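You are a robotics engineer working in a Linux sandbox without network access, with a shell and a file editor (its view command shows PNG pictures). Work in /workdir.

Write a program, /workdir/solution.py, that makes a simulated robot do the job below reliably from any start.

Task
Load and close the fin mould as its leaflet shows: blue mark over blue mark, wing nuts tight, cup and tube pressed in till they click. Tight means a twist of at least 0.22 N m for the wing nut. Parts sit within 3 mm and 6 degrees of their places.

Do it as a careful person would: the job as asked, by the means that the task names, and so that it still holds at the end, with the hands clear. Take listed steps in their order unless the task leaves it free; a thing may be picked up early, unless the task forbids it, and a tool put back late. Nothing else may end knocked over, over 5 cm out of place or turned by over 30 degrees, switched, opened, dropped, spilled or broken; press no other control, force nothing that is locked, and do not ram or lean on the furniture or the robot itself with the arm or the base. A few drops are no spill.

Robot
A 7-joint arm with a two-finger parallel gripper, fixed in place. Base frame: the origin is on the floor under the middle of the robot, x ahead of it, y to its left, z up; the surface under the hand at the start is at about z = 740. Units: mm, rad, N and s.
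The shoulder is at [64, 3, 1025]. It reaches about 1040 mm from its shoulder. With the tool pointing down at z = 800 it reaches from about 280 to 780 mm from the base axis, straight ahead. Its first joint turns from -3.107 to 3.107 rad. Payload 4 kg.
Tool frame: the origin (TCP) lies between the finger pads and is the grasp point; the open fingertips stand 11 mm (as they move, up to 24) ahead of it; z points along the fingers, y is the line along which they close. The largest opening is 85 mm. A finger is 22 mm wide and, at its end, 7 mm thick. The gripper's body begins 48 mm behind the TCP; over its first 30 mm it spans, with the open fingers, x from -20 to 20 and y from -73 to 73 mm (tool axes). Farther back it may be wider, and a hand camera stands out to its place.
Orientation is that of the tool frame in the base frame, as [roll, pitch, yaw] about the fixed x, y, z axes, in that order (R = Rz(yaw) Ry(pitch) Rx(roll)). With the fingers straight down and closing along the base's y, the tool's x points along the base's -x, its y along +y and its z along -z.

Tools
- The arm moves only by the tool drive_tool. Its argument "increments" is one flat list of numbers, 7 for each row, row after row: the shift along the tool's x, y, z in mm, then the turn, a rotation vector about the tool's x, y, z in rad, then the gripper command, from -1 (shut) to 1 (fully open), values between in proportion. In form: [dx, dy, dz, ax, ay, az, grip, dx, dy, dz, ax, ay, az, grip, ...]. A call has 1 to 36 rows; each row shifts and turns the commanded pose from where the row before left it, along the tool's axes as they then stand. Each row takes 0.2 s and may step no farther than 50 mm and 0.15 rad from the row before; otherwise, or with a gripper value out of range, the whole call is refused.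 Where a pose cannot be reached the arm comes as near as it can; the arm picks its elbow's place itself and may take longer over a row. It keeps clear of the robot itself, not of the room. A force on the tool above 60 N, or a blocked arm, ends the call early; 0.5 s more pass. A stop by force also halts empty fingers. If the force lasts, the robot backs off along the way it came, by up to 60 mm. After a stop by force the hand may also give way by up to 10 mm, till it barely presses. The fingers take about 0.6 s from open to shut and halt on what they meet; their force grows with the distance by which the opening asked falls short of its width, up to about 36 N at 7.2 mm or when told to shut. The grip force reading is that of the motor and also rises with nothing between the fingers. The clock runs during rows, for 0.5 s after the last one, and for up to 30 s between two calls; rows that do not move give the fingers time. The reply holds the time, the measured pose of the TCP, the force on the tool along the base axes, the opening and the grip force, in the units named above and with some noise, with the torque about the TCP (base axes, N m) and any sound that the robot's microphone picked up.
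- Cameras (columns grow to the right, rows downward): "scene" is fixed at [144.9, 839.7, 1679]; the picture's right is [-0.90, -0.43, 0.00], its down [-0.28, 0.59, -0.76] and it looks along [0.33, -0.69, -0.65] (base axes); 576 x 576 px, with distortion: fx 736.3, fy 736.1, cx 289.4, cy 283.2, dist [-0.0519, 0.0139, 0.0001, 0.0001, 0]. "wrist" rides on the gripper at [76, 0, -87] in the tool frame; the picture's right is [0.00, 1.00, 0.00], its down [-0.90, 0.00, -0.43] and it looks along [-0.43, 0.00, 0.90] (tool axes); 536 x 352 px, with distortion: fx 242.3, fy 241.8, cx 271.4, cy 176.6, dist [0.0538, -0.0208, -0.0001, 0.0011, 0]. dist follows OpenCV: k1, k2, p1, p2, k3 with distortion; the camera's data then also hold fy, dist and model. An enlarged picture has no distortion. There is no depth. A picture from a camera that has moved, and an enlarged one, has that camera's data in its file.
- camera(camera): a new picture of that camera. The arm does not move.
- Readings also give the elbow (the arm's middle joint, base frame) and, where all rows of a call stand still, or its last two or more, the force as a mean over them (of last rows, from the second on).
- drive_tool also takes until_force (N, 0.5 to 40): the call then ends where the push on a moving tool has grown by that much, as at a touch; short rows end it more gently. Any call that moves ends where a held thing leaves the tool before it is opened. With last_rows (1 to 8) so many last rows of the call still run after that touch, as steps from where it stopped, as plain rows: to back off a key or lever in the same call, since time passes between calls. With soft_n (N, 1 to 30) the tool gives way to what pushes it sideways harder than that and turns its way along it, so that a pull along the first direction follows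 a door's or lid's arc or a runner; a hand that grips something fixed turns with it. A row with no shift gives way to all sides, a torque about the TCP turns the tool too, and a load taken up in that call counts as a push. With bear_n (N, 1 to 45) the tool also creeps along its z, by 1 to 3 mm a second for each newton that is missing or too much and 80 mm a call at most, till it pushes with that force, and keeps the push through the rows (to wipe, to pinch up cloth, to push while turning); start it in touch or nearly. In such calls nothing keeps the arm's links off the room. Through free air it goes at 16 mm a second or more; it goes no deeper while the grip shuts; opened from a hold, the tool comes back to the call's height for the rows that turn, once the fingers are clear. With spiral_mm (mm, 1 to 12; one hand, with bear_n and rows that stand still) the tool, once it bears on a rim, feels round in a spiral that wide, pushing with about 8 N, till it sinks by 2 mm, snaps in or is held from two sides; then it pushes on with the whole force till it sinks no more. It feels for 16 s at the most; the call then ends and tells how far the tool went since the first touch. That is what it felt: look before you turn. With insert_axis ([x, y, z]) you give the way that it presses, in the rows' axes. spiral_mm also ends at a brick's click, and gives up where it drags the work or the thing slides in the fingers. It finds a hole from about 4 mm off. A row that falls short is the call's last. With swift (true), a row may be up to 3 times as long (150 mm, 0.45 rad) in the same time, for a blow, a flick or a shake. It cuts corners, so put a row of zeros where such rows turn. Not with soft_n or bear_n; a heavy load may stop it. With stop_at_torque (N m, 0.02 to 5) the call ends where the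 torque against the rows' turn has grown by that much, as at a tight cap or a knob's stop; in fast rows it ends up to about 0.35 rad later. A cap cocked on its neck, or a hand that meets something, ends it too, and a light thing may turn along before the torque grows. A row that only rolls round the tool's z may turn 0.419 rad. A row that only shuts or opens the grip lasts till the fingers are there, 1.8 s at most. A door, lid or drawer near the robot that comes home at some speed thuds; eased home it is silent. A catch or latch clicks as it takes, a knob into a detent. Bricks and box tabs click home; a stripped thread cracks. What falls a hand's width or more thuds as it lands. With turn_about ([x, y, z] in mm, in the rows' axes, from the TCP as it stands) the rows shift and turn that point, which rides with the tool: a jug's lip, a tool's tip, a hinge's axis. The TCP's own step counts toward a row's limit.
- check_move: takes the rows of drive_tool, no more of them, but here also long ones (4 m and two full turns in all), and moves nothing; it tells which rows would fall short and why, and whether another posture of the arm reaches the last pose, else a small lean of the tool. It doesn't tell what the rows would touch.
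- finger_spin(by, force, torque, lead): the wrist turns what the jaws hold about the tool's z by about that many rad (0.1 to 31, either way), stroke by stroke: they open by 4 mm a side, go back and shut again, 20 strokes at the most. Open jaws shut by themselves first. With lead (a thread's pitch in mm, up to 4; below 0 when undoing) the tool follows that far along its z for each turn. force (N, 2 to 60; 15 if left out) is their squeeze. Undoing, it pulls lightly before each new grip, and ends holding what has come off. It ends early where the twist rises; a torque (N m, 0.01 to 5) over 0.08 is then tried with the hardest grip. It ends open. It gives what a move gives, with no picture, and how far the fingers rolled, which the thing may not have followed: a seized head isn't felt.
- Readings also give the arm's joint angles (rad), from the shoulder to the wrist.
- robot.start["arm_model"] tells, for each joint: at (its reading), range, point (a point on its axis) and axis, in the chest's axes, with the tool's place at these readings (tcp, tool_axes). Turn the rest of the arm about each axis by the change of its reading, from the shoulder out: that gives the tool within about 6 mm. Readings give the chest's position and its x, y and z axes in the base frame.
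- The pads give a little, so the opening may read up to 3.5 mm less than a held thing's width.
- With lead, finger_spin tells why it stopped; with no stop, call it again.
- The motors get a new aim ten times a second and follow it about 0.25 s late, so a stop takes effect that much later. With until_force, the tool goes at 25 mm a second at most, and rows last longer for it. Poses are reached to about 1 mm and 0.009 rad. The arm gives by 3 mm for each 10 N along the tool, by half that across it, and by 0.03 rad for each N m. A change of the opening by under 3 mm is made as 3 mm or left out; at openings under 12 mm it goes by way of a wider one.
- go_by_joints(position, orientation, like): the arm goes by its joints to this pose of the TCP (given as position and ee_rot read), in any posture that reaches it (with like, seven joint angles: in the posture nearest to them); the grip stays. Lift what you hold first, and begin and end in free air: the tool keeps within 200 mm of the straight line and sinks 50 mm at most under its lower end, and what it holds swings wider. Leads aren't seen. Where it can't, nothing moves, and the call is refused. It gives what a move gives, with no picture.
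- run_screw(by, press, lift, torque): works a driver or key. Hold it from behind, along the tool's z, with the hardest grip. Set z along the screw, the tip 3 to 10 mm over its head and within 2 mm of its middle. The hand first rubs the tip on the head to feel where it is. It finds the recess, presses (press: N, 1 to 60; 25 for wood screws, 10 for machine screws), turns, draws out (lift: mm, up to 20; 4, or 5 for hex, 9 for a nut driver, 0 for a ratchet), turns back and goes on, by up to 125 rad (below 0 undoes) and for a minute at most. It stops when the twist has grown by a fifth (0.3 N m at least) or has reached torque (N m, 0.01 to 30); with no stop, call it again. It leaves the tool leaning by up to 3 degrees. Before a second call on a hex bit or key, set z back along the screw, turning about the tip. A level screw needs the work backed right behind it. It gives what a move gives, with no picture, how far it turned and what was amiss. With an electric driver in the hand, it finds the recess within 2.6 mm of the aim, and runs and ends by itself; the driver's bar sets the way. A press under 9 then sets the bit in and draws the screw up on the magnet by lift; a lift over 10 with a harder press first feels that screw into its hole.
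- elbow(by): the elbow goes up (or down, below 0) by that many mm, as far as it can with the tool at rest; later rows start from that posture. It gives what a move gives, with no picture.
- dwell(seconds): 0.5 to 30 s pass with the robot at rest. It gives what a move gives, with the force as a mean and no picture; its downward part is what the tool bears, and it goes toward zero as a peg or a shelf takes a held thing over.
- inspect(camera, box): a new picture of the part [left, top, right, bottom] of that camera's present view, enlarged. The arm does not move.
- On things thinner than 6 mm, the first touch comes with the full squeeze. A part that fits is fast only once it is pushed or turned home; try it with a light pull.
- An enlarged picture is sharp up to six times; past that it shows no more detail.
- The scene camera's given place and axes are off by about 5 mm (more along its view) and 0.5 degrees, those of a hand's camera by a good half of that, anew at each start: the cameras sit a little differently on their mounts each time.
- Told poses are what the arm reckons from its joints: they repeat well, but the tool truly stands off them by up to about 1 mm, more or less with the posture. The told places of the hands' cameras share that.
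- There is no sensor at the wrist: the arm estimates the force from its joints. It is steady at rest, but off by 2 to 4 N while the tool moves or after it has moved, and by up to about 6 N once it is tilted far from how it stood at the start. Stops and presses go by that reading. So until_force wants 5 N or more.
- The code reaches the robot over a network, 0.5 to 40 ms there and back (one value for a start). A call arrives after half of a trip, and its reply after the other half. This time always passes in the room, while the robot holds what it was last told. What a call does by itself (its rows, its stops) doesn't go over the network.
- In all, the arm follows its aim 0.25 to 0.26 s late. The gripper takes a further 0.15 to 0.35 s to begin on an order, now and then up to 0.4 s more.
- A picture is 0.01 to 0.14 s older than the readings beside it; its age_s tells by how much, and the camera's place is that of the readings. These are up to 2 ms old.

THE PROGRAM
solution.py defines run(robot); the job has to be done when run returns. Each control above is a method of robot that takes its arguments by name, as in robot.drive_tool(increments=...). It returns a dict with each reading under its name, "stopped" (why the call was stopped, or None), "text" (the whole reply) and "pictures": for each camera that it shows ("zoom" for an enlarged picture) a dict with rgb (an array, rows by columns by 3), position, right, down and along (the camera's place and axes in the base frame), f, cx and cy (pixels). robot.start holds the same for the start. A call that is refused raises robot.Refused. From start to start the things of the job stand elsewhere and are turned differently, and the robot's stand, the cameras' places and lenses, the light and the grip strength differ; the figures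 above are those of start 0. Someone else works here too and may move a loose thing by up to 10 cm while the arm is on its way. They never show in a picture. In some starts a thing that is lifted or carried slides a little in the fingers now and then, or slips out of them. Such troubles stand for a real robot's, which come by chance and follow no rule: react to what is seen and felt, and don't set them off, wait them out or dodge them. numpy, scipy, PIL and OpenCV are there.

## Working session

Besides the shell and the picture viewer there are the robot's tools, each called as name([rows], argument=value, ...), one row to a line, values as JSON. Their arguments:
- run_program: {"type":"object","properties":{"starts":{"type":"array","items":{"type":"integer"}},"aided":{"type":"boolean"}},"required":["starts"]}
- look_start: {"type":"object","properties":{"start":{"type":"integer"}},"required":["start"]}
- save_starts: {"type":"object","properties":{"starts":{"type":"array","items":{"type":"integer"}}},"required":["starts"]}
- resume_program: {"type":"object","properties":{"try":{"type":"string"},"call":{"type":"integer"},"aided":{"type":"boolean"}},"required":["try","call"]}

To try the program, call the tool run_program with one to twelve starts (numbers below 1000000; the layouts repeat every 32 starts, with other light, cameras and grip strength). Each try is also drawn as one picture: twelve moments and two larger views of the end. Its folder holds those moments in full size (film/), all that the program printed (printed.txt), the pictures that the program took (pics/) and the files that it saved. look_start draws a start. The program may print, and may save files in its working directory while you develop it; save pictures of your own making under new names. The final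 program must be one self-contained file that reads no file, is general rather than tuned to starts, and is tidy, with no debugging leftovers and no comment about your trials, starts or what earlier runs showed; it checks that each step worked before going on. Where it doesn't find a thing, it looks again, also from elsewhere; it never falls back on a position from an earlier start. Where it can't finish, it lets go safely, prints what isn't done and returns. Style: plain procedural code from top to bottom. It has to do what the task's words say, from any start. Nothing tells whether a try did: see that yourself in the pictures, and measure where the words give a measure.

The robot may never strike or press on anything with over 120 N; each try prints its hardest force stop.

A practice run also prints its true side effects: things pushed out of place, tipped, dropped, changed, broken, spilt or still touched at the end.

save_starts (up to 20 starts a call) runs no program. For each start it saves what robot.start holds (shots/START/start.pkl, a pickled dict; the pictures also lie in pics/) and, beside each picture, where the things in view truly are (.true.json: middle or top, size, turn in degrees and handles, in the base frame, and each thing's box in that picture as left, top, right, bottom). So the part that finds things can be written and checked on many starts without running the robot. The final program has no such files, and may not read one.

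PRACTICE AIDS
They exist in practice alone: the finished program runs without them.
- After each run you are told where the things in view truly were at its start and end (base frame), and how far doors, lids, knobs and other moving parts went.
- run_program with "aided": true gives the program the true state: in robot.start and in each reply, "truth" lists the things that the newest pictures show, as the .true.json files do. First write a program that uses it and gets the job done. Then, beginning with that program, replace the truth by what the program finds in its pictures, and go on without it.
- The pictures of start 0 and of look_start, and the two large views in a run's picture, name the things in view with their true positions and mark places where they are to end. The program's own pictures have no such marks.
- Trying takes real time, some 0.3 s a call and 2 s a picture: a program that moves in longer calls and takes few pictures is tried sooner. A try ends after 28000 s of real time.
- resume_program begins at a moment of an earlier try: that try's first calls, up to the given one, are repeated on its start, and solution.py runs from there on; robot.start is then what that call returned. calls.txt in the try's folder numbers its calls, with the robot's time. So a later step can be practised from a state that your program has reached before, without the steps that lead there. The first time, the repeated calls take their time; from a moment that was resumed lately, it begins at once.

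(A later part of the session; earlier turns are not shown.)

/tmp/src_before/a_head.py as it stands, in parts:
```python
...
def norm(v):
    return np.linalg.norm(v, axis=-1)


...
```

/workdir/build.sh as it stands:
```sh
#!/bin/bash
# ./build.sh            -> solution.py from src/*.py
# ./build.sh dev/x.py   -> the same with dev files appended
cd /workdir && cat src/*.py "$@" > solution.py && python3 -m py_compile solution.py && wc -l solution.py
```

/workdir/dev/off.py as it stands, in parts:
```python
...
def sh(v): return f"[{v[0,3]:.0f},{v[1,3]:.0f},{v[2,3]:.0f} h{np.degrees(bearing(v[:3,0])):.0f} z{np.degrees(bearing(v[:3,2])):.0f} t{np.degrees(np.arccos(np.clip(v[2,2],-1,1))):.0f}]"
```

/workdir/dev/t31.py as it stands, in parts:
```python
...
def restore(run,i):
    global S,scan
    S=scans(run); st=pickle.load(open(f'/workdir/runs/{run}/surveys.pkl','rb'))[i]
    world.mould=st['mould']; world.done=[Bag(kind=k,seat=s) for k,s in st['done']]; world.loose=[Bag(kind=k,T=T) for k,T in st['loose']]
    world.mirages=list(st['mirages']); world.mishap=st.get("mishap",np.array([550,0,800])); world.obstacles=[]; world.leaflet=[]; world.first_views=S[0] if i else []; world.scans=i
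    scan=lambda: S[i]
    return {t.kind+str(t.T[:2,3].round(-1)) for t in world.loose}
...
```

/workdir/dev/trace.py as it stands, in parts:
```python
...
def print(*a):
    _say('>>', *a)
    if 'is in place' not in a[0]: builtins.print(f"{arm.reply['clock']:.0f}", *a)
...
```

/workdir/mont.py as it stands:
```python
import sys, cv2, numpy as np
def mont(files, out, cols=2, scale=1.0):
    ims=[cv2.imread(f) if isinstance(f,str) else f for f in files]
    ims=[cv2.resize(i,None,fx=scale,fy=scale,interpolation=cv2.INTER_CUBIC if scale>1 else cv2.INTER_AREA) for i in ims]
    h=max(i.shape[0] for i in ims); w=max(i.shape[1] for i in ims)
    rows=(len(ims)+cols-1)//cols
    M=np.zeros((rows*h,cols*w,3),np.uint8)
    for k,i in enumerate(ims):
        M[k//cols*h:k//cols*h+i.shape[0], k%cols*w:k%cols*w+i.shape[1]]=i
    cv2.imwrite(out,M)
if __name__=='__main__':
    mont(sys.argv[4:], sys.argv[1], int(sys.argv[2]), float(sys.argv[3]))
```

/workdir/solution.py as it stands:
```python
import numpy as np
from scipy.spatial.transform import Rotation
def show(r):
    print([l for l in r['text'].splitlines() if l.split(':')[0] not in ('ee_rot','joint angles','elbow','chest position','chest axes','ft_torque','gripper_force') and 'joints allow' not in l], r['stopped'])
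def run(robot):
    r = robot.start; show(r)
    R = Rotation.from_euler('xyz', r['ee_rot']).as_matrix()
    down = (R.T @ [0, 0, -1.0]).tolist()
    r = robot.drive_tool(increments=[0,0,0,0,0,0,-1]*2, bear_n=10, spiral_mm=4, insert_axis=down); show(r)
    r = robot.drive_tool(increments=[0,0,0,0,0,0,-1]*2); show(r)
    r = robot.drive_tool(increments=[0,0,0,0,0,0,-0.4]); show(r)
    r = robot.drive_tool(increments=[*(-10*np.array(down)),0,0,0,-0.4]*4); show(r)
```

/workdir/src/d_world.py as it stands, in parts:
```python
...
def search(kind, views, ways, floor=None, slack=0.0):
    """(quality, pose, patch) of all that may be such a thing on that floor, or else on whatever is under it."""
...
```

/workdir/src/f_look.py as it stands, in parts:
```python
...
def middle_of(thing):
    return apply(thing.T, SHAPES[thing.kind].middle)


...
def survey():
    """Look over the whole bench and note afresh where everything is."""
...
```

```bash
cd /workdir && cat src/g_job.py
```

```text
# ---------------------------------------------------------------- taking and putting down

def fit_load(form, T, view, lifted, scale=1):
    """The quality and the pose of the part in the fingers; scale widens the search.

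    One picture leaves the distance open, so the smallest slide that explains it is taken:
    a lifted part slides down more readily than across, and it swings about the pads.
    """
    closing = arm.tool[:3, 1]
    across = unit(np.cross(closing, UP))
    axes = np.array([across, closing, np.cross(closing, across)])
    slides = block(np.arange(-5, 5.1, 1), np.arange(-1.5, 1.6, 0.5), np.arange(-6, 9.1, 0.75) if lifted else [0])
    prices = abs(slides) @ (0.04, 0.03, 0.015)
    shifts = slides * (scale, 1, scale) @ axes
    pads = apply(arm.tool, (0, 0, tip(arm.width) - 6))
    fits = []
    for angle in np.arange(-12, 13) * 1.5 / max(form.radius, 35) if lifted else [0]:
        swung = about(pads, pose(turn=closing * angle * scale)) @ T
        scores = agreement(form, swung, [view], shifts, 0.5 * scale) - prices - 0.8 * abs(angle) - 0.05 * (angle != 0)
        fits.append((scores.max(), pose(shifts[scores.argmax()]) @ swung))
    T = max(fits, key=lambda fit: fit[0])[1]
    if scale > 1:
        T = refine(form, T, [view], (3, 0.5, 3, 0.004, 0.08, 0.02), (4, 3, 2, 1.5, 1, 0.7), axes=axes)
    leeway = (0.3 + form.radius / 100, 0.5, 0.1, 0.004, 0.008 * lifted, 0.02)
    T = refine(form, T, [view], leeway, (1.5, 1, 0.7, 0.5), axes=axes)
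    return quality(form, T, [view]), T


def measure_load(lifted=True):
    """See how the part sits in the fingers, starting each time from how it was gripped."""
    form = SHAPES[arm.held.kind]
    gripped, large = arm.tool @ arm.held.gripped, form.radius > 50
    view = look(apply(gripped, form.middle), min(form.radius + 10, 100), with_load=False)
    score, T = fit_load(form, gripped, view, lifted)
    if lifted and large:
        slid = fit_load(form, gripped, view, lifted, 3)
        score, T = slid if slid[0] > score + 0.02 else (score, T)
    if score < (0.55 if large else 0.3):
        raise Trouble(f'the {arm.held.kind} is not seen in the fingers')
    arm.held.T = inv(arm.tool) @ T


def take(thing, way, views):
    form = SHAPES[thing.kind]
    thing.T = way.start
    fingertips = apply(thing.T @ way.grip, (0, 0, tip(way.width)))
    hover = apply(thing.T, form.corners)[:, 2].max() + 18 - fingertips[2]
    closing = (thing.T @ way.grip)[:3, 1]
    back = pose(hover * np.cross(closing, unit(np.cross(UP, closing))))
    set_opening(way.opening)
    travel(back @ thing.T @ way.grip)
    recheck(thing, [*views, look(middle_of(thing), min(form.radius + 14, 110))], 1.5 if views else 6)
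    grip = thing.T @ way.grip
    settle(back @ grip, 1.0)
    for force in (7, 12):
        if not glide(grip, 5, until_force=force):
            break
    if arm.tool[2, 3] > grip[2, 3] + 2.5:
        for side in (-1, 1):
            fingertip = apply(arm.tool, (0, side * (arm.width / 2 + 9), tip(arm.width)))
            world.obstacles.append((shape([block((-3, 3), (-3, 3), (-20, 0))]), pose(fingertip)))
        raise Trouble(f'something is in the way of the fingers at the {thing.kind}')
    settle(grip)
    jaws(0)
    if abs(arm.width - way.width) > 3:
        jaws(way.opening)
        world.mirages.append(middle_of(thing))
        raise Trouble(f'the fingers did not close on the {thing.kind}')
    world.loose.remove(thing)
    in_hand = inv(arm.tool) @ thing.T
    aside = apply(in_hand @ way.grip, (0, 0, tip(way.width)))[1]
    in_hand = pose((0, -aside, 0)) @ in_hand
    arm.held = Bag(kind=thing.kind, width=arm.width, home=thing.T, gripped=in_hand, T=in_hand)
    measure_load(lifted=False)
    arm.held.gripped = arm.held.T
    glide(raised(arm.tool, hover - 12))


def let_go():
    """Open the fingers a little and draw them off; give the pose in which the part was left."""
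    T, arm.held = arm.tool @ arm.held.T, None
    jaws(arm.width + 8)
    glide(raised(arm.tool, 30))
    return T


def put_down(goal, spare=0):
    """Set the held part down, carrying it with this spare height; one left nearly upright stands up by itself."""
    kind = arm.held.kind
    travel(raised(goal @ inv(arm.held.T), 14 + spare), spare)
    measure_load()
    rest = goal @ inv(arm.held.T)
    settle(raised(rest, 10 + spare), 1.0)
    for force in (6, 9):
        if arm.tool[2, 3] > rest[2, 3] + 5:
            lower(arm.tool[2, 3] - rest[2, 3] + 2, force)
    T = let_go()
    if T[2, 2] > 0.65:
        T = pose((*T[:2, 3], apply(goal, SHAPES[kind].corners)[:, 2].min())) @ spin(bearing(T[:3, 0]))
    world.loose.append(Bag(kind=kind, T=T, moved=True))


def shove(thing):
    """Push a thing toward free bench with the shut fingers."""
    corners, middle = apply(thing.T, SHAPES[thing.kind].corners), middle_of(thing)
    low, high = corners[:, 2].min(), corners[:, 2].max()
    room = room_map(thing, low + 2)
    hands = [turn @ DOWN @ lean(tilt) @ pose(-UP * tip(0)) for turn in turns(4) for tilt in (0, -0.35, 0.35)]
    starts, shifts, costs = [], [], []
    for angle in round_about(24):
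        way = spin(angle)[:3, 0]
        gain = sum(np.minimum(height_at(room, corners + distance * way), 30).mean() for distance in (12, 35))
        gain -= 15 * sum(norm(place - middle) < 10 and shift @ way > 40 for place, shift in world.shoves)
        behind = -((corners - middle) @ way).min()
        for share, aside, depth, hand in product((0.5, 1), (0, -9, 9), (0.35, 0.7), hands):
            spot = (-share * behind - 14, aside, high - depth * (high - low))
            starts.append(pose(middle * (1, 1, 0)) @ spin(angle) @ pose(spot) @ hand)
            shifts.append(pose(45 * way))
            costs.append(0.03 * abs(aside) - depth - 0.15 * gain + 0.05 * max(0, 400 - middle[0] - 35 * way[0]))
    starts, shifts = np.array(starts), np.array(shifts)
    costs += pose_costs(starts, [0], danger_maps(scenery()))
    costs += sum(pose_costs(some, [0], thing.there) for some in (shifts @ starts, (shifts @ starts + starts) / 2)) / 4
    if np.isfinite(costs.min()):
        start, shift = starts[costs.argmin()], shifts[costs.argmin()]
        world.shoves.append((middle, shift[:3, 3]))
        jaws(0)
        travel(raised(start, high - low + 8))
        settle(raised(start, high - low + 4), 1.0)
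        if not lower(high - low + 4, 7):
            glide(shift @ start, 4, until_force=8)
        glide(raised(arm.tool, 40))


def fetch(step):
    """Take a part for this step, first moving it to a handier place if need be; give its goal."""
    for moves in range(4):
        things = [thing for thing in world.loose if thing.kind == step.kind]
        if not things:
            raise Trouble(f'no {step.kind} is to be seen')
        things.sort(key=lambda thing: norm(thing.T[:2, 3] - (world.mould @ step.seat)[:2, 3]))
        thing = things[step.setbacks // 2 % len(things)]
        views = examine(thing)
        goals = world.mould @ step.seat @ np.array(turns(1 if step.kind in ('core', 'top') else 24))
        change_place = step.setbacks % 3 == 2 and not moves
        way = plan_move(thing, goals, step.kind == 'nut', 4 if change_place else -moves)
        if way.cost > 50:
            shove(thing)
            world.obstacles = []
            raise Trouble(f'the {step.kind} cannot be gripped where it is')
        take(thing, way, views)
        if way.direct:
            return inv(world.mould) @ way.goal
        put_down(way.goal)
    raise Trouble(f'the {step.kind} does not come to lie handily')


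# ---------------------------------------------------------------- the steps of the job

LEAD = 1.25 / (2 * np.pi)    # of the studs' thread, for each rad
PUSH_FITS = ('cup', 'tube')


def step_at(kind, place, z, depth):
    """depth is the way from the part's first touch down to its seat."""
    return Bag(kind=kind, seat=pose((*place, z)), depth=depth, stuck=False, setbacks=0)


def leaflet_steps():
    return ([step_at('dowel', hole, FACE - 16, 16) for hole in DOWEL_HOLES]
            + [step_at('bush', pin, FLOOR, 14) for pin in PINS]
            + [step_at('core', np.mean(PINS, 0), FLOOR, 17), step_at('top', (0, 0), FACE, 26)]
            + [step_at('nut', stud, LID, 8) for stud in STUDS]
            + [step_at('cup', CUP_HOLE, LID - 8, 8), step_at('tube', VENT, LID - 8, 8)])


def over_seat(step, height):
    """The tool pose that has the held part so high over its seat, with the least turn of the hand."""
    goal = world.mould @ step.seat
    if step.kind not in ('core', 'top'):
        part = arm.tool @ arm.held.T
        goal[:3, :3] = (pose(turn=swing(part[:3, 2], UP)) @ part)[:3, :3]
    return raised(goal, height) @ inv(arm.held.T)


def way_left(step):
    return (arm.tool @ arm.held.T)[2, 3] - BENCH - step.seat[2, 3]


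def check_mould(point, radius):
    if not fit_mould([look(point, radius)]):
        raise Trouble('the mould is not where it was')


def aim(step, ahead, aside):
    """Bring the held part just over its seat, going by pictures of both, with this offset."""
    for _ in range(3):
        measure_load()
        if step.kind != 'top':
            check_mould(apply(world.mould, step.seat[:3, 3] * (1, 1, 0) + UP * FACE), 75)
        goal = over_seat(step, step.depth + 10)
        if off_by(goal) < 2.5:
            break
        travel(goal)
    if step.kind == 'nut' and goal[2, 2] > -0.997:
        raise Trouble('the nut has turned in the fingers')
    closing = arm.tool[:3, 1]
    settle(pose(ahead * np.cross(closing, UP) + aside * closing) @ over_seat(step, step.depth + 3), 0.45)


def sink(step):
    """Lower the held part into its seat, feeling round for it from the rim; tell whether it has entered."""
    for force in (6, 12):
        if way_left(step) > 2.2:
            lower(way_left(step) + 0.7 + 0.15 * (force - 6), force)
    if way_left(step) > 4:
        drive([STILL] * 2, bear_n=12, spiral_mm=4, insert_axis=(-arm.tool[2, :3]).tolist())
    return way_left(step) < 4


def start_thread(step):
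    """Set the held nut on its stud and turn it; tell by a light pull whether the thread has caught."""
    pull = arm.reply['contact_force'][2] / 2 - 6
    lower(8, 6, 2)
    stud = (world.mould @ step.seat)[:3, 3]
    angles = np.linspace(0, arm.reply['joint angles'][6] + 2.4, 40)
    poses = [about(stud, spin(-angle)) @ raised(arm.tool, -1.8 - LEAD * angle) for angle in angles]
    drive(rows_through([arm.tool, *poses], 3), stop_at_torque=0.6)
    for _ in range(7):
        drive([[0, 0, -1.2, 0, 0, 0], STILL])
        if arm.reply['contact_force'][2] < pull:
            drive([[0, 0, 2, 0, 0, 0]])
            return True
    travel(about(stud, spin(angles[-1])) @ raised(arm.tool, 4))
    return False


def insert(step, goal):
    """Bring the held part into its seat, trying small offsets; a part that holds fast there is let go."""
    step.stuck = arm.clicked = False
    hover = raised(world.mould @ goal, step.depth + 10) @ inv(arm.held.T)
    if step.kind == 'top':
        aside = [pose(world.mould[:3, 1] * side + UP * 25) @ hover for side in (-125, 125)]
        travel(min(aside, key=lambda T: strain(T) + norm(T[:3, 3] - arm.tool[:3, 3]) / 500))
        check_mould(world.mould[:3, 3], 200)
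        hover = over_seat(step, step.depth + 10)
    travel(hover)
    for offset in ((0, 0), (0, 0), (1.5, 0), (-1.5, 0), (0, 1.2), (0, -1.2), (3, 0), (-3, 0)):
        aim(step, *offset)
        hanging = arm.reply['contact_force'][2]
        entered = start_thread(step) if step.kind == 'nut' else sink(step)
        pull = float(np.clip(10 + arm.reply['contact_force'][2] - hanging, 10, 30))
        if entered or glide(over_seat(step, step.depth + 10), 5, until_force=pull) or arm.clicked:
            let_go()
            return
    raise Trouble(f'the {step.kind} does not go in')


def find_in_seat(step):
    """The pose of the part that stands in or over this seat, or None."""
    form = SHAPES[step.kind]
    middle = apply(world.mould @ step.seat, form.middle)
    views = look_twice(middle, max(form.radius + 20, 65), 185 + form.radius / 2)
    if not fit_mould(views, [(form, world.mould @ step.seat)]):
        raise Trouble('the mould is not where it was')
    seat = world.mould @ step.seat
    screens = around(seat, form)
    ways = turns(18, full=np.pi) if step.kind == 'nut' else turns(1)
    guesses = [raised(seat @ way, z) for way in ways for z in np.arange(0, step.depth + 1, 2)]
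    windows = (3, 2, 1.2, 0.7, 0.5) if form.radius > 50 else (2, 1.2, 0.7, 0.5)
    fits = [refine(form, T, views, (1, 1, 2, 0.03, 0.03, 0.1), windows, screens)
            for T in slide_search(form, guesses, views, 1, 1, screens)[:3]]
    score, T = max(((quality(form, T, views, screens), T) for T in fits), key=lambda fit: fit[0])
    only_cavity = step.kind == 'core' and filling('core', T, views) < 0.3
    return None if only_cavity or score < LOOKS[step.kind].least - 0.08 else T


def proud(step, T):
    """By how much the part's highest side stands over its seat."""
    form = SHAPES[step.kind]
    return (apply(T, form.corners) - apply(world.mould @ step.seat, form.corners))[:, 2].max()


def press(step, T, force):
    """Push the part down: the cup in a grip from above, the others with the fingertips."""
    form = SHAPES[step.kind]
    opening, width, depth = (46, 31.6, 14) if step.kind == 'cup' else (0, 0, 0)
    head = apply(T, form.middle * (0.6, 0, 2))
    poses = np.array([pose(head) @ turn @ DOWN @ pose((0, 0, depth - tip(width))) for turn in turns(24)])
    goal = poses[np.minimum(pose_costs(poses, [opening], danger_maps(scenery())), 100 + strain(poses)).argmin()]
    jaws(opening)
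    travel(raised(goal, 25))
    settle(raised(goal, depth + 6))
    if depth:
        lower(depth + 6, 8)
        jaws(0)
    lower(arm.tool[2, 3] - goal[2, 3] + T[2, 3] - BENCH - step.seat[2, 3] + 4 + 0.3 * force, force, 2)
    if depth:
        glide(goal, 2, until_force=force)
        jaws(opening)
    glide(raised(goal, 25))


def twist_felt():
    """Turn on in small steps while the nut resists; give the twist that it bears in the end."""
    for count in range(14):
        drive([[0, 0, 0, 0, 0, 0.04], STILL, STILL])
        twist = arm.reply['ft_torque'][2]
        if twist > 0.6 or count > 5 and twist < 0.2:
            break
    return twist


def tighten(step, T):
    """Turn the nut down by half turns; tell whether it ended tight."""
    lowest = BENCH + step.seat[2, 3]
    foot = max(T[2, 3], lowest)
    centre = (world.mould @ step.seat)[:3, 3]

    def grip_at(heading):
        return pose((*centre[:2], max(foot, lowest) + 5.5 + tip(15))) @ spin(heading) @ DOWN

    heading = min(bearing(T[:3, 0]) + np.array([0, np.pi]), key=lambda h: abs(posture(grip_at(h)).roll - 0.4))
    set_opening(56)
    travel(raised(grip_at(heading), 25))
    glide(grip_at(heading), 6)
    tight = False
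    for _ in range(20):
        settle(grip_at(heading), 1.0)
        jaws(0)
        if not 12 < arm.width < 19:
            break
        while not tight and arm.reply['joint angles'][6] > -1.7:
            angle = min(arm.reply['joint angles'][6] + 1.9, 3.1)
            count = int(angle / (0.26 if foot > lowest + 1.2 else 0.13)) + 1
            before = arm.tool
            stopped = drive([[0, 0, LEAD * angle / count * (foot > lowest), 0, 0, angle / count]] * count,
                            stop_at_torque=0.4)
            foot -= LEAD * abs(turn_of(inv(before) @ arm.tool)[2])
            if not stopped:
                break
            tight = twist_felt() > 0.42
        heading = bearing(arm.tool[:3, 0]) + np.pi
        if tight:
            break
        jaws(56)
        drive([[0, 0, 0, 0, 0, -np.pi / 8]] * 8)
    jaws(56)
    glide(raised(arm.tool, 30))
    note(arm.robot.elbow(by=300))
    return tight


def do_step(step):
    T = find_in_seat(step) if step.setbacks and not step.stuck else None
    if T is None:
        insert(step, fetch(step))
        T = find_in_seat(step)
    else:
        world.loose = [thing for thing in world.loose if norm(thing.T[:3, 3] - T[:3, 3]) > 8]
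    fast = arm.clicked if step.kind in PUSH_FITS else step.kind != 'nut'
    for attempt in range(4):
        if T is None:
            raise Trouble(f'the {step.kind} is not in its seat')
        if fast and proud(step, T) < max(2, SHAPES[step.kind].radius / 30):
            step.seat = step.seat @ spin(bearing((inv(world.mould) @ T)[:3, 0]) * (step.kind == 'nut'))
            world.done.append(step)
            arm.clicked = False
            return
        if step.kind == 'nut':
            fast = tighten(step, T)
        else:
            press(step, T, 38 if step.kind in PUSH_FITS else 14)
            fast = fast or arm.clicked or attempt > 0
        T = find_in_seat(step)
    if T is not None and step.kind != 'nut':
        step.stuck = True
        world.loose.append(Bag(kind=step.kind, T=T, moved=True))
    raise Trouble(f'the {step.kind} does not go home')


# ---------------------------------------------------------------- the whole job

def begin(robot):
    arm.robot, arm.held, arm.clicked = robot, None, False
    note(robot.start)
    set_opening(arm.width)
    joints = np.array(robot.start['arm_model']['point'])
    arm.shoulder = np.array(robot.start['chest position']) + (*joints[0, :2], joints[1, 2])
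    arm.upper, arm.fore = norm(joints[3] - joints[1]), norm(joints[5] - joints[3])
    arm.hand = norm(robot.start['arm_model']['tcp'] - joints[5])
    picture = robot.camera(camera='wrist')['pictures']['wrist']
    camera = np.eye(4)
    camera[:3] = np.stack([picture[key] for key in ('right', 'down', 'along', 'position')], 1)
    lens.nominal, lens.mount, lens.scale = inv(arm.tool) @ camera, np.eye(4), 1.0
    view = make_view(picture, arm.tool, arm.width)
    lens.f, lens.centre, lens.size = view.f, view.centre, view.size
    world.mould, world.mishap, world.scans, world.first_views = None, None, 0, []
    world.done, world.loose, world.leaflet, world.obstacles, world.mirages, world.shoves = [], [], [], [], [], []


def clear_hand():
    """Put back what is held and rise from the bench."""
    try:
        if arm.held:
            put_down(arm.held.home, 45)
    except Trouble as trouble:
        print('While putting back:', trouble)
        if arm.held:
            lower(arm.tool[2, 3] - BENCH, 6)
            let_go()
    glide(raised(arm.tool, max(0, BENCH + 130 - arm.tool[2, 3])), 15)


def run(robot):
    begin(robot)
    steps = leaflet_steps()
    lost = True
    while len(world.done) < len(steps) and steps[len(world.done)].setbacks < 10:
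        step = steps[len(world.done)]
        try:
            if lost:
                clear_hand()
                unwind()
                survey()
                lost = False
            do_step(step)
            print(f'The {step.kind} is in place.')
        except (Trouble, robot.Refused) as trouble:
            print(f'At the {step.kind}:', trouble)
            lost, world.mishap = True, arm.tool[:3, 3]
            step.setbacks += 1
    clear_hand()
    left = [step.kind for step in steps[len(world.done):]]
    print('Not done: ' + ', '.join(left) if left else 'The mould is loaded and closed.')
```

```bash
cd /workdir && cat dev/t31.py && cat dev/collect.py && cat dev/drops.py && ls runs | tail -60 | tr '\n' ' ' && for d in runs/02[2-6]*; do if [ -f $d/surveys.pkl ]; then echo -n "$d "; fi; done
```

```text
exec(open('/workdir/dev/off.py').read())
# replay later surveys: t31.py run index[,index]
start=pickle.load(open(sorted(glob.glob('/workdir/shots/*/start.pkl'))[0],'rb'))
joints=np.array(start['arm_model']['point'])
arm.shoulder=np.array(start['chest position'])+(*joints[0,:2],joints[1,2]); arm.upper,arm.fore=norm(joints[3]-joints[1]),norm(joints[5]-joints[3]); arm.hand=norm(start['arm_model']['tcp']-joints[5])
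arm.reply={'joint angles':[0]*7}; arm.width=85; arm.held=None
def restore(run,i):
    global S,scan
    S=scans(run); st=pickle.load(open(f'/workdir/runs/{run}/surveys.pkl','rb'))[i]
    world.mould=st['mould']; world.done=[Bag(kind=k,seat=s) for k,s in st['done']]; world.loose=[Bag(kind=k,T=T) for k,T in st['loose']]
    world.mirages=list(st['mirages']); world.mishap=st.get("mishap",np.array([550,0,800])); world.obstacles=[]; world.leaflet=[]; world.first_views=S[0] if i else []; world.scans=i
    scan=lambda: S[i]
    return {t.kind+str(t.T[:2,3].round(-1)) for t in world.loose}
calibrate=lambda v: None; borne_out=lambda t: True
def replay(run,i):
    restore(run,i); known=list(world.loose); t=time.time(); survey()
    print(run,i,'new:',' '.join(t.kind+sh(t.T)+str(apply(t.T,SHAPES[t.kind].middle).round()) for t in world.loose if t not in known),'lost:',[t.kind for t in known if t not in world.loose],f'{time.time()-t:.0f}s')
if __name__=='__main__' and len(sys.argv)>2:
    for i in sys.argv[2].split(','): replay(sys.argv[1],int(i))


# ================================================================ DEV COLLECT (records pictures; logs truth when aided, never uses it)
NAMES = dict(dowel='steel dowel', bush='brass bush', core='green fin core', top='mould top', nut='wing nut', cup='red pouring cup', tube='white vent tube')
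_log = []; _last_truth = [None]; _surveys = []
def _things(): return dict(mould=world.mould, done=[(s.kind, s.seat) for s in world.done], loose=[(t.kind, t.T) for t in world.loose], mirages=list(world.mirages), mishap=world.mishap)
def _record(pic, tag, truth):
    _log.append(dict(png=cv2.imencode('.png', pic['rgb'])[1], pic={k: v for k, v in pic.items() if k != 'rgb'}, tool=arm.tool, width=arm.width, clock=arm.reply['clock'], tag=tag,
                     held=(arm.held.kind, arm.held.T) if arm.held else None, truth=truth, nominal=lens.nominal, lens=(lens.mount, lens.scale), joints=arm.reply['joint angles'], **_things()))
def photo(box, with_load=True):
    reply = arm.robot.inspect(camera='wrist', box=[float(edge) for edge in box])
    picture = reply['pictures']['zoom']; _last_truth[0] = reply.get('truth')
    names = [f.name for f in traceback.extract_stack()[:-1] if f.name[0] not in '_<' and f.name not in ('g', 'look', 'run', 'do_step')]
    if 'scan' not in names: _record(picture, '/'.join(names[-3:]), reply.get('truth'))
    held = [(SHAPES[arm.held.kind], arm.tool @ arm.held.T)] if arm.held and with_load else []
    return make_view(picture, arm.tool, arm.width, held)
_survey2 = survey
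def survey():
    _surveys.append(_things()); _survey2()
_note2 = note
def note(reply):
    _note2(reply)
    if getattr(arm, 'held', None) and reply.get('truth'):
        c = [t for t in reply['truth'] if t['name'] == NAMES[arm.held.kind]]
        if c:
            t = min(c, key=lambda t: norm(np.array(t['centre']) - arm.tool[:3, 3])); T = arm.tool @ arm.held.T
            _detail.write(f"{reply['clock']:6.1f}    TRUTH {arm.held.kind} in tool {apply(inv(arm.tool), t['centre'])} belief {apply(arm.held.T, SHAPES[arm.held.kind].middle)} tilt {t['tilt']} vs {np.degrees(np.arccos(np.clip(T[2,2],-1,1))):.0f} yaw {t['yaw']}\n")
_run2 = run
def run(robot):
    _run2(robot)
    pickle.dump(_log, open('log.pkl', 'wb')); pickle.dump(_surveys, open('surveys.pkl', 'wb'))


# ================================================================ DEV DROPS (fault injection: lets the part fall on its first carry)
import random
DROP_KINDS = dict(dowel=1, bush=1, core=1, top=1, nut=1, cup=1, tube=1)
_dropped = set(); _rng = [None]
_drive = drive
def drive(rows, **guards):
    k = len(world.done)
    if arm.held and not guards and len(rows) > 8 and k not in _dropped and traceback.extract_stack()[-2].name == 'travel':
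        _dropped.add(k)
        _rng[0] = _rng[0] or random.Random(int(arm.robot.start['pictures']['wrist']['rgb'].sum()))
        if _rng[0].random() < DROP_KINDS[arm.held.kind]:
            n = _rng[0].randint(1, min(20, len(rows) - 3)); kind = arm.held.kind
            wide = float(np.clip((arm.width + 6) / 42.5 - 1, -1, 1))
            inc = [float(v) for i, row in enumerate(rows[:n + 3]) for v in (*row, arm.grip if i < n else wide)]
            arm.held = None; arm.grip = wide
            note(arm.robot.drive_tool(increments=inc))
            r = arm.robot.dwell(seconds=2); note(r)
            r = arm.robot.camera(camera='scene')
            _say('DROP', kind, n, len(rows), _short(arm.tool), [(t['centre'], t['tilt']) for t in r.get('truth', []) if t['name'] == NAMES[kind]])
            raise Trouble(f'the {kind} was dropped')
    return _drive(rows, **guards)
SKIP_KINDS = ()
STOP_AFTER = 10
_do_step = do_step
def do_step(step):
    if step.kind in SKIP_KINDS or step.setbacks >= 4 or len(world.done) >= STOP_AFTER:
        if step.setbacks >= 4: print('GIVING UP ON', step.kind)
        if step.setbacks >= 4 and step.kind == 'top': step.setbacks = 99; raise Trouble('stop')
        world.done.append(step); return
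    _do_step(step)
_collect = collect
def collect(kind, views):
    if LOOKS[kind].count > sum(thing.kind == kind for thing in world.loose + world.done): _collect(kind, views)
_wrap('borne_out')
018_start6 018_start9 020_start11 020_start12 020_start13 020_start15 020_start16 020_start3 021_start10 021_start17 021_start19 021_start4 021_start5 021_start8 022_start11 022_start14 022_start15 022_start16 022_start3 022_start7 023_start11 023_start14 023_start15 023_start16 023_start3 023_start7 024_start10 024_start13 024_start17 024_start4 024_start5 024_start8 025_start10 025_start11 025_start12 025_start13 025_start14 025_start15 025_start3 025_start4 025_start5 025_start6 025_start7 025_start8 026_start0 026_start1 026_start12 026_start14 026_start16 026_start17 026_start18 026_start19 026_start2 026_start44 026_start46 026_start9 027_start44 028_start18 029_start14 030_start1 runs/022_start11 runs/022_start14 runs/022_start15 runs/022_start16 runs/022_start3 runs/022_start7 runs/023_start11 runs/023_start14 runs/023_start15 runs/023_start16 runs/023_start3 runs/023_start7 runs/024_start10 runs/024_start13 runs/024_start17 runs/024_start4 runs/024_start5 runs/024_start8 runs/025_start10 runs/025_start11 runs/025_start12 runs/025_start13 runs/025_start14 runs/025_start15 runs/025_start3 runs/025_start4 runs/025_start5 runs/025_start6 runs/025_start7 runs/025_start8 runs/026_start0 runs/026_start1 runs/026_start12 runs/026_start14 runs/026_start16 runs/026_start17 runs/026_start18 runs/026_start19 runs/026_start2 runs/026_start44 runs/026_start46 runs/026_start9 
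```

```bash
cd /workdir && cat > dev/t47.py <<'EOF'
import sys
args=sys.argv[1:]; sys.argv=sys.argv[:1]
exec(open('/workdir/dev/t31.py').read())
import re
# replay the survey after each DROP and compare with the truth
for run in args:
    lines=open(f'/workdir/runs/{run}/trace.txt').read().splitlines()
    n=-1; pending=None
    for l in lines:
        if ' DROP ' in l: pending=l
        if re.search(r'> survey|survey\(', l) or l.strip().endswith('survey'):
            pass
    print(run); print('\n'.join(l[:200] for l in lines if 'DROP' in l or 'survey' in l)[:1500])
EOF
python3 dev/t47.py 024_start4; ls runs/024_start4 | head -20; cat dev/off.py | head -40
```

```text
024_start4
  49.7 survey() -> None top[556.8,407.7,740.0 h-78 t0.0] core[409.3,-232.3,740.0 h-15 t0.0] cup[617.0,-8.9,755.2 h74 t88.7] tube[655.6,-147.8,750.0 h-3 t0.0] block[655.4,-127.8,740.0 h-90 t0.0] nut[57
  86.1 DROP core 7 28 [450.5,-129.0,819.2 h25 t1.8] [([459.0, -144.0, 749.0], 0)]
 124.3 survey() -> None top[556.0,408.1,740.0 h-78 t0.0] cup[615.5,-9.4,757.4 h23 t86.8] tube[654.7,-147.6,750.0 h-1 t0.0] block[654.6,-127.6,740.0 h-90 t0.0] nut[578.9,-216.2,740.0 h22 t0.0] nut[632.
 174.0 DROP top 7 43 [565.6,338.0,834.1 h59 t1.2] [([566.0, 351.0, 764.0], 0)]
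 217.6 survey() -> None cup[616.4,-9.4,757.3 h73 t87.9] tube[655.5,-148.1,750.0 h2 t0.0] block[655.5,-128.2,740.0 h-90 t0.0] nut[579.5,-217.0,740.0 h21 t0.0] nut[632.6,92.1,740.0 h34 t0.0] bush[466.0,
 278.8 DROP nut 5 18 [570.3,51.8,826.6 h72 t0.4] [([579.0, -216.0, 751.0], 0), ([592.0, 66.0, 751.0], 0)]
 336.3 survey() -> None cup[616.2,-8.8,758.5 h61 t87.8] tube[655.3,-147.8,750.0 h1 t0.0] block[655.2,-127.7,740.0 h-90 t0.0] nut[579.3,-216.7,740.0 h22 t0.0] bush[465.8,-65.5,739.6 h31 t0.0] bush[629.
 543.6 DROP nut 18 34 [505.9,37.1,858.8 h97 t3.3] [([517.0, 11.0, 807.0], 33), ([497.0, 3.0, 803.0], 0)]
 617.4 survey() -> None cup[615.8,-9.4,757.3 h72 t87.8] tube[654.7,-147.7,750.0 h4 t0.0] block[654.5,-127.9,740.0 h-90 t0.0] bush[465.3,-64.9,739.6 h33 t0.0] bush[629.0,144.4,739.6 h-43 t0.0] dowel[52
 684.1 survey() -> None cup[616.5,-9.1,757.9 h82 t87.5] tube[655.9,-148.1,750.0 h5 t0.0] block[655.9,-128.2,740.0 h-90 t0.0
calls.txt
detail.txt
film
film.png
log.pkl
o001_recheck.jpg
o002_load.jpg
o003_mould.jpg
o004_recheck.jpg
o005_mould.jpg
o006_seat.jpg
o007_recheck.jpg
o008_recheck.jpg
o009_load.jpg
o010_load.jpg
o011_mould.jpg
o012_mould.jpg
o013_seat.jpg
o014_recheck.jpg
o015_load.jpg
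import glob, pickle, sys, time
sys.path.insert(0,'/workdir')
from mont import mont
for f in sorted(glob.glob('/workdir/src/*.py')): exec(compile(open(f).read(),f,'exec'))
np.set_printoptions(suppress=True, linewidth=200, precision=3)
lens.mount=np.eye(4); lens.scale=1.0
def cam_of(pic):
    C=np.eye(4); C[:3]=np.stack([pic[k] for k in ('right','down','along','position')],1); return C
def tool_of(r):
    T=np.eye(4); T[:3,:3]=Rotation.from_euler('xyz',r['ee_rot']).as_matrix(); T[:3,3]=r['position']; return T
def load(run):
    L=pickle.load(open(f'/workdir/runs/{run}/log.pkl','rb')); D={}
    for tag,r,last in L:
        c=list(r['pictures'].values())[0]
        D[tag]=make_view(c,tool_of(last),last['grip_width']); D[tag].last=last
    return D
def truth(s): return pickle.load(open(f'/workdir/runs/012_start{s}/truth.pkl','rb'))
def draw(view,parts,screens=(),k=2,im=None,col=(0,255,0)):
    if im is None: im=cv2.resize(np.ascontiguousarray(view.rgb[:,:,::-1]).astype(np.uint8),None,fx=k,fy=k,interpolation=cv2.INTER_CUBIC)
    for form,T in parts:
        P,N=edges(form,T,view,[*screens,*(p for p in parts if p[1] is not T)])
        if len(P)==0: continue
        for u in (project(view,P)+.5)*k-.5: cv2.circle(im,(int(round(u[0]*16)),int(round(u[1]*16))),16,col,-1,cv2.LINE_AA,4)
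    return im
I4=np.eye(4)
STARTS=(1,3,4,6,9,14)
def scans(run):
    S,m,s=pickle.load(open(f'/workdir/runs/{run}/scans.pkl','rb')); lens.mount,lens.scale=m,s; out=[]
    for scan_ in S:
        vs=[]
        for d in scan_:
            T=d['told']; pic=dict(rgb=d['rgb'],right=T[:3,0],down=T[:3,1],along=T[:3,2],position=T[:3,3],f=d['f'],cx=d['centre'][0],cy=d['centre'][1])
            lens.nominal=inv(d['tool'])@T; vs.append(make_view(pic,d['tool'],85))
        out.append(vs)
    return out
def sh(v): return f"[{v[0,3]:.0f},{v[1,3]:.0f},{v[2,3]:.0f} h{np.degrees(bearing(v[:3,0])):.0f} z{np.degrees(bearing(v[:3,2])):.0f} t{np.degrees(np.arccos(np.clip(v[2,2],-1,1))):.0f}]"
```

```bash
cd /workdir && cat > dev/t47.py <<'EOF'
import sys
args=sys.argv[1:]; sys.argv=sys.argv[:1]
exec(open('/workdir/dev/t31.py').read())
import re, ast
if args[0]=='old':
    for f in sorted(glob.glob('/tmp/src_before/[df]_*.py')): exec(compile(open(f).read(),f,'exec'))
    calibrate=lambda v: None; borne_out=lambda t: True
# replay the survey after each DROP and compare with the truth
for run in args[1:]:
    lines=open(f'/workdir/runs/{run}/trace.txt').read().splitlines()
    n=-1; pending=None
    for l in lines:
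        if ' DROP ' in l: pending=l
        elif ' survey() ' in l:
            n+=1
            if pending:
                kind=pending.split()[2]; tr=ast.literal_eval(pending[pending.index('] [')+2:]); pending=None
                restore(run,n); known=list(world.loose)
                try: survey()
                except Trouble as e: print(run,n,e); continue
                new=[t for t in world.loose if t not in known and t.kind==kind]
                d=[min([norm(middle_of(t)-c) for c,_ in tr] or [-1]) for t in new]
                print(run,n,kind,'OK ' if d and max(d)<6 else 'BAD',np.round(d),[sh(t.T) for t in new],tr, 'others',[t.kind for t in world.loose if t not in known and t.kind!=kind],flush=True)
EOF
R=$(cd runs; for d in 022_* 023_* 024_* 025_*; do grep -q DROP $d/trace.txt && echo $d; done); echo $R; for d in $R; do grep -c DROP runs/$d/trace.txt; done | paste -sd+ | bc
(OMP_NUM_THREADS=1 python3 dev/t47.py new $R > /tmp/t47_new.txt 2>&1 &) ; (OMP_NUM_THREADS=1 python3 dev/t47.py old $R > /tmp/t47_old.txt 2>&1 &) ; sleep 400; wc -l /tmp/t47_*.txt
```

```text
022_start11 022_start14 022_start15 022_start16 022_start3 022_start7 023_start11 023_start14 023_start15 023_start16 023_start3 023_start7 024_start10 024_start13 024_start17 024_start4 024_start5 024_start8
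  21 /tmp/t47_new.txt
  21 /tmp/t47_old.txt
  42 totalbash: bc: command not found
```

```bash
cd /workdir && sleep 560; wc -l /tmp/t47_*.txt; pgrep -f t47.py
```

```text
   48 /tmp/t47_new.txt
   48 /tmp/t47_old.txt
   96 total
9798
9800
```

```bash
cd /workdir && cat runs/02[234]*/trace.txt | grep -c DROP; sleep 500; wc -l /tmp/t47_*.txt; pgrep -f t47.py; grep -c OK /tmp/t47_*.txt; grep BAD /tmp/t47_new.txt | cut -c1-220; echo; grep BAD /tmp/t47_old.txt | cut -c1-220
```

```text
102
   74 /tmp/t47_new.txt
   74 /tmp/t47_old.txt
  148 total
9798
9800
/tmp/t47_new.txt:66
/tmp/t47_old.txt:66
022_start11 7 nut BAD [] [] [([441.0, -48.0, 801.0], 16), ([491.0, 234.0, 751.0], 0)] others []
022_start14 10 tube BAD [8.] ['[586,-140,750 h32 z2 t0]'] [([585.0, -141.0, 783.0], 0)] others []
022_start15 3 nut BAD [8.] ['[743,113,793 h120 z135 t0]'] [([738.0, 114.0, 810.0], 0), ([551.0, -155.0, 751.0], 0)] others []
023_start15 5 cup BAD [] [] [([230.0, -435.0, 15.0], 90)] others []
023_start16 8 cup BAD [] [] [([-647.0, -804.0, 19.0], 37)] others []
023_start3 9 cup BAD [] [] [([172.0, -22.0, 61.0], 90)] others []
024_start10 1 core BAD [8.] ['[400,120,740 h-65 z-64 t0]'] [([422.0, 77.0, 756.0], 6)] others []
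024_start13 1 core BAD [10.] ['[424,79,740 h-80 z5 t0]'] [([435.0, 29.0, 757.0], 25)] others ['nut']

022_start11 7 nut BAD [] [] [([441.0, -48.0, 801.0], 16), ([491.0, 234.0, 751.0], 0)] others []
022_start14 10 tube BAD [8.] ['[586,-140,750 h32 z2 t0]'] [([585.0, -141.0, 783.0], 0)] others []
022_start15 3 nut BAD [8.] ['[743,113,793 h120 z135 t0]'] [([738.0, 114.0, 810.0], 0), ([551.0, -155.0, 751.0], 0)] others []
023_start15 5 cup BAD [] [] [([230.0, -435.0, 15.0], 90)] others []
023_start16 8 cup BAD [] [] [([-647.0, -804.0, 19.0], 37)] others []
023_start3 9 cup BAD [] [] [([172.0, -22.0, 61.0], 90)] others []
024_start10 1 core BAD [8.] ['[400,120,740 h-65 z-64 t0]'] [([422.0, 77.0, 756.0], 6)] others []
024_start13 1 core BAD [11.] ['[423,79,739 h-81 z22 t0]'] [([435.0, 29.0, 757.0], 25)] others ['nut']
```

```bash
cd /workdir && sleep 420; pgrep -f t47.py; grep -c OK /tmp/t47_*.txt; wc -l /tmp/t47_*.txt; grep BAD /tmp/t47_new.txt | cut -c1-160 | tail -n +9; echo; grep BAD /tmp/t47_old.txt | cut -c1-160| tail -n +9; ./build.sh dev/trace.py dev/collect.py
```

```text
9798
9800
/tmp/t47_new.txt:86
/tmp/t47_old.txt:87
   95 /tmp/t47_new.txt
   95 /tmp/t47_old.txt
  190 total
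024_start17 4 nut BAD [6.] ['[565,39,740 h-89 z-167 t0]'] [([753.0, 144.0, 803.0], 0), ([566.0, 36.0, 756.0], 36)] others []

1766 solution.py
```

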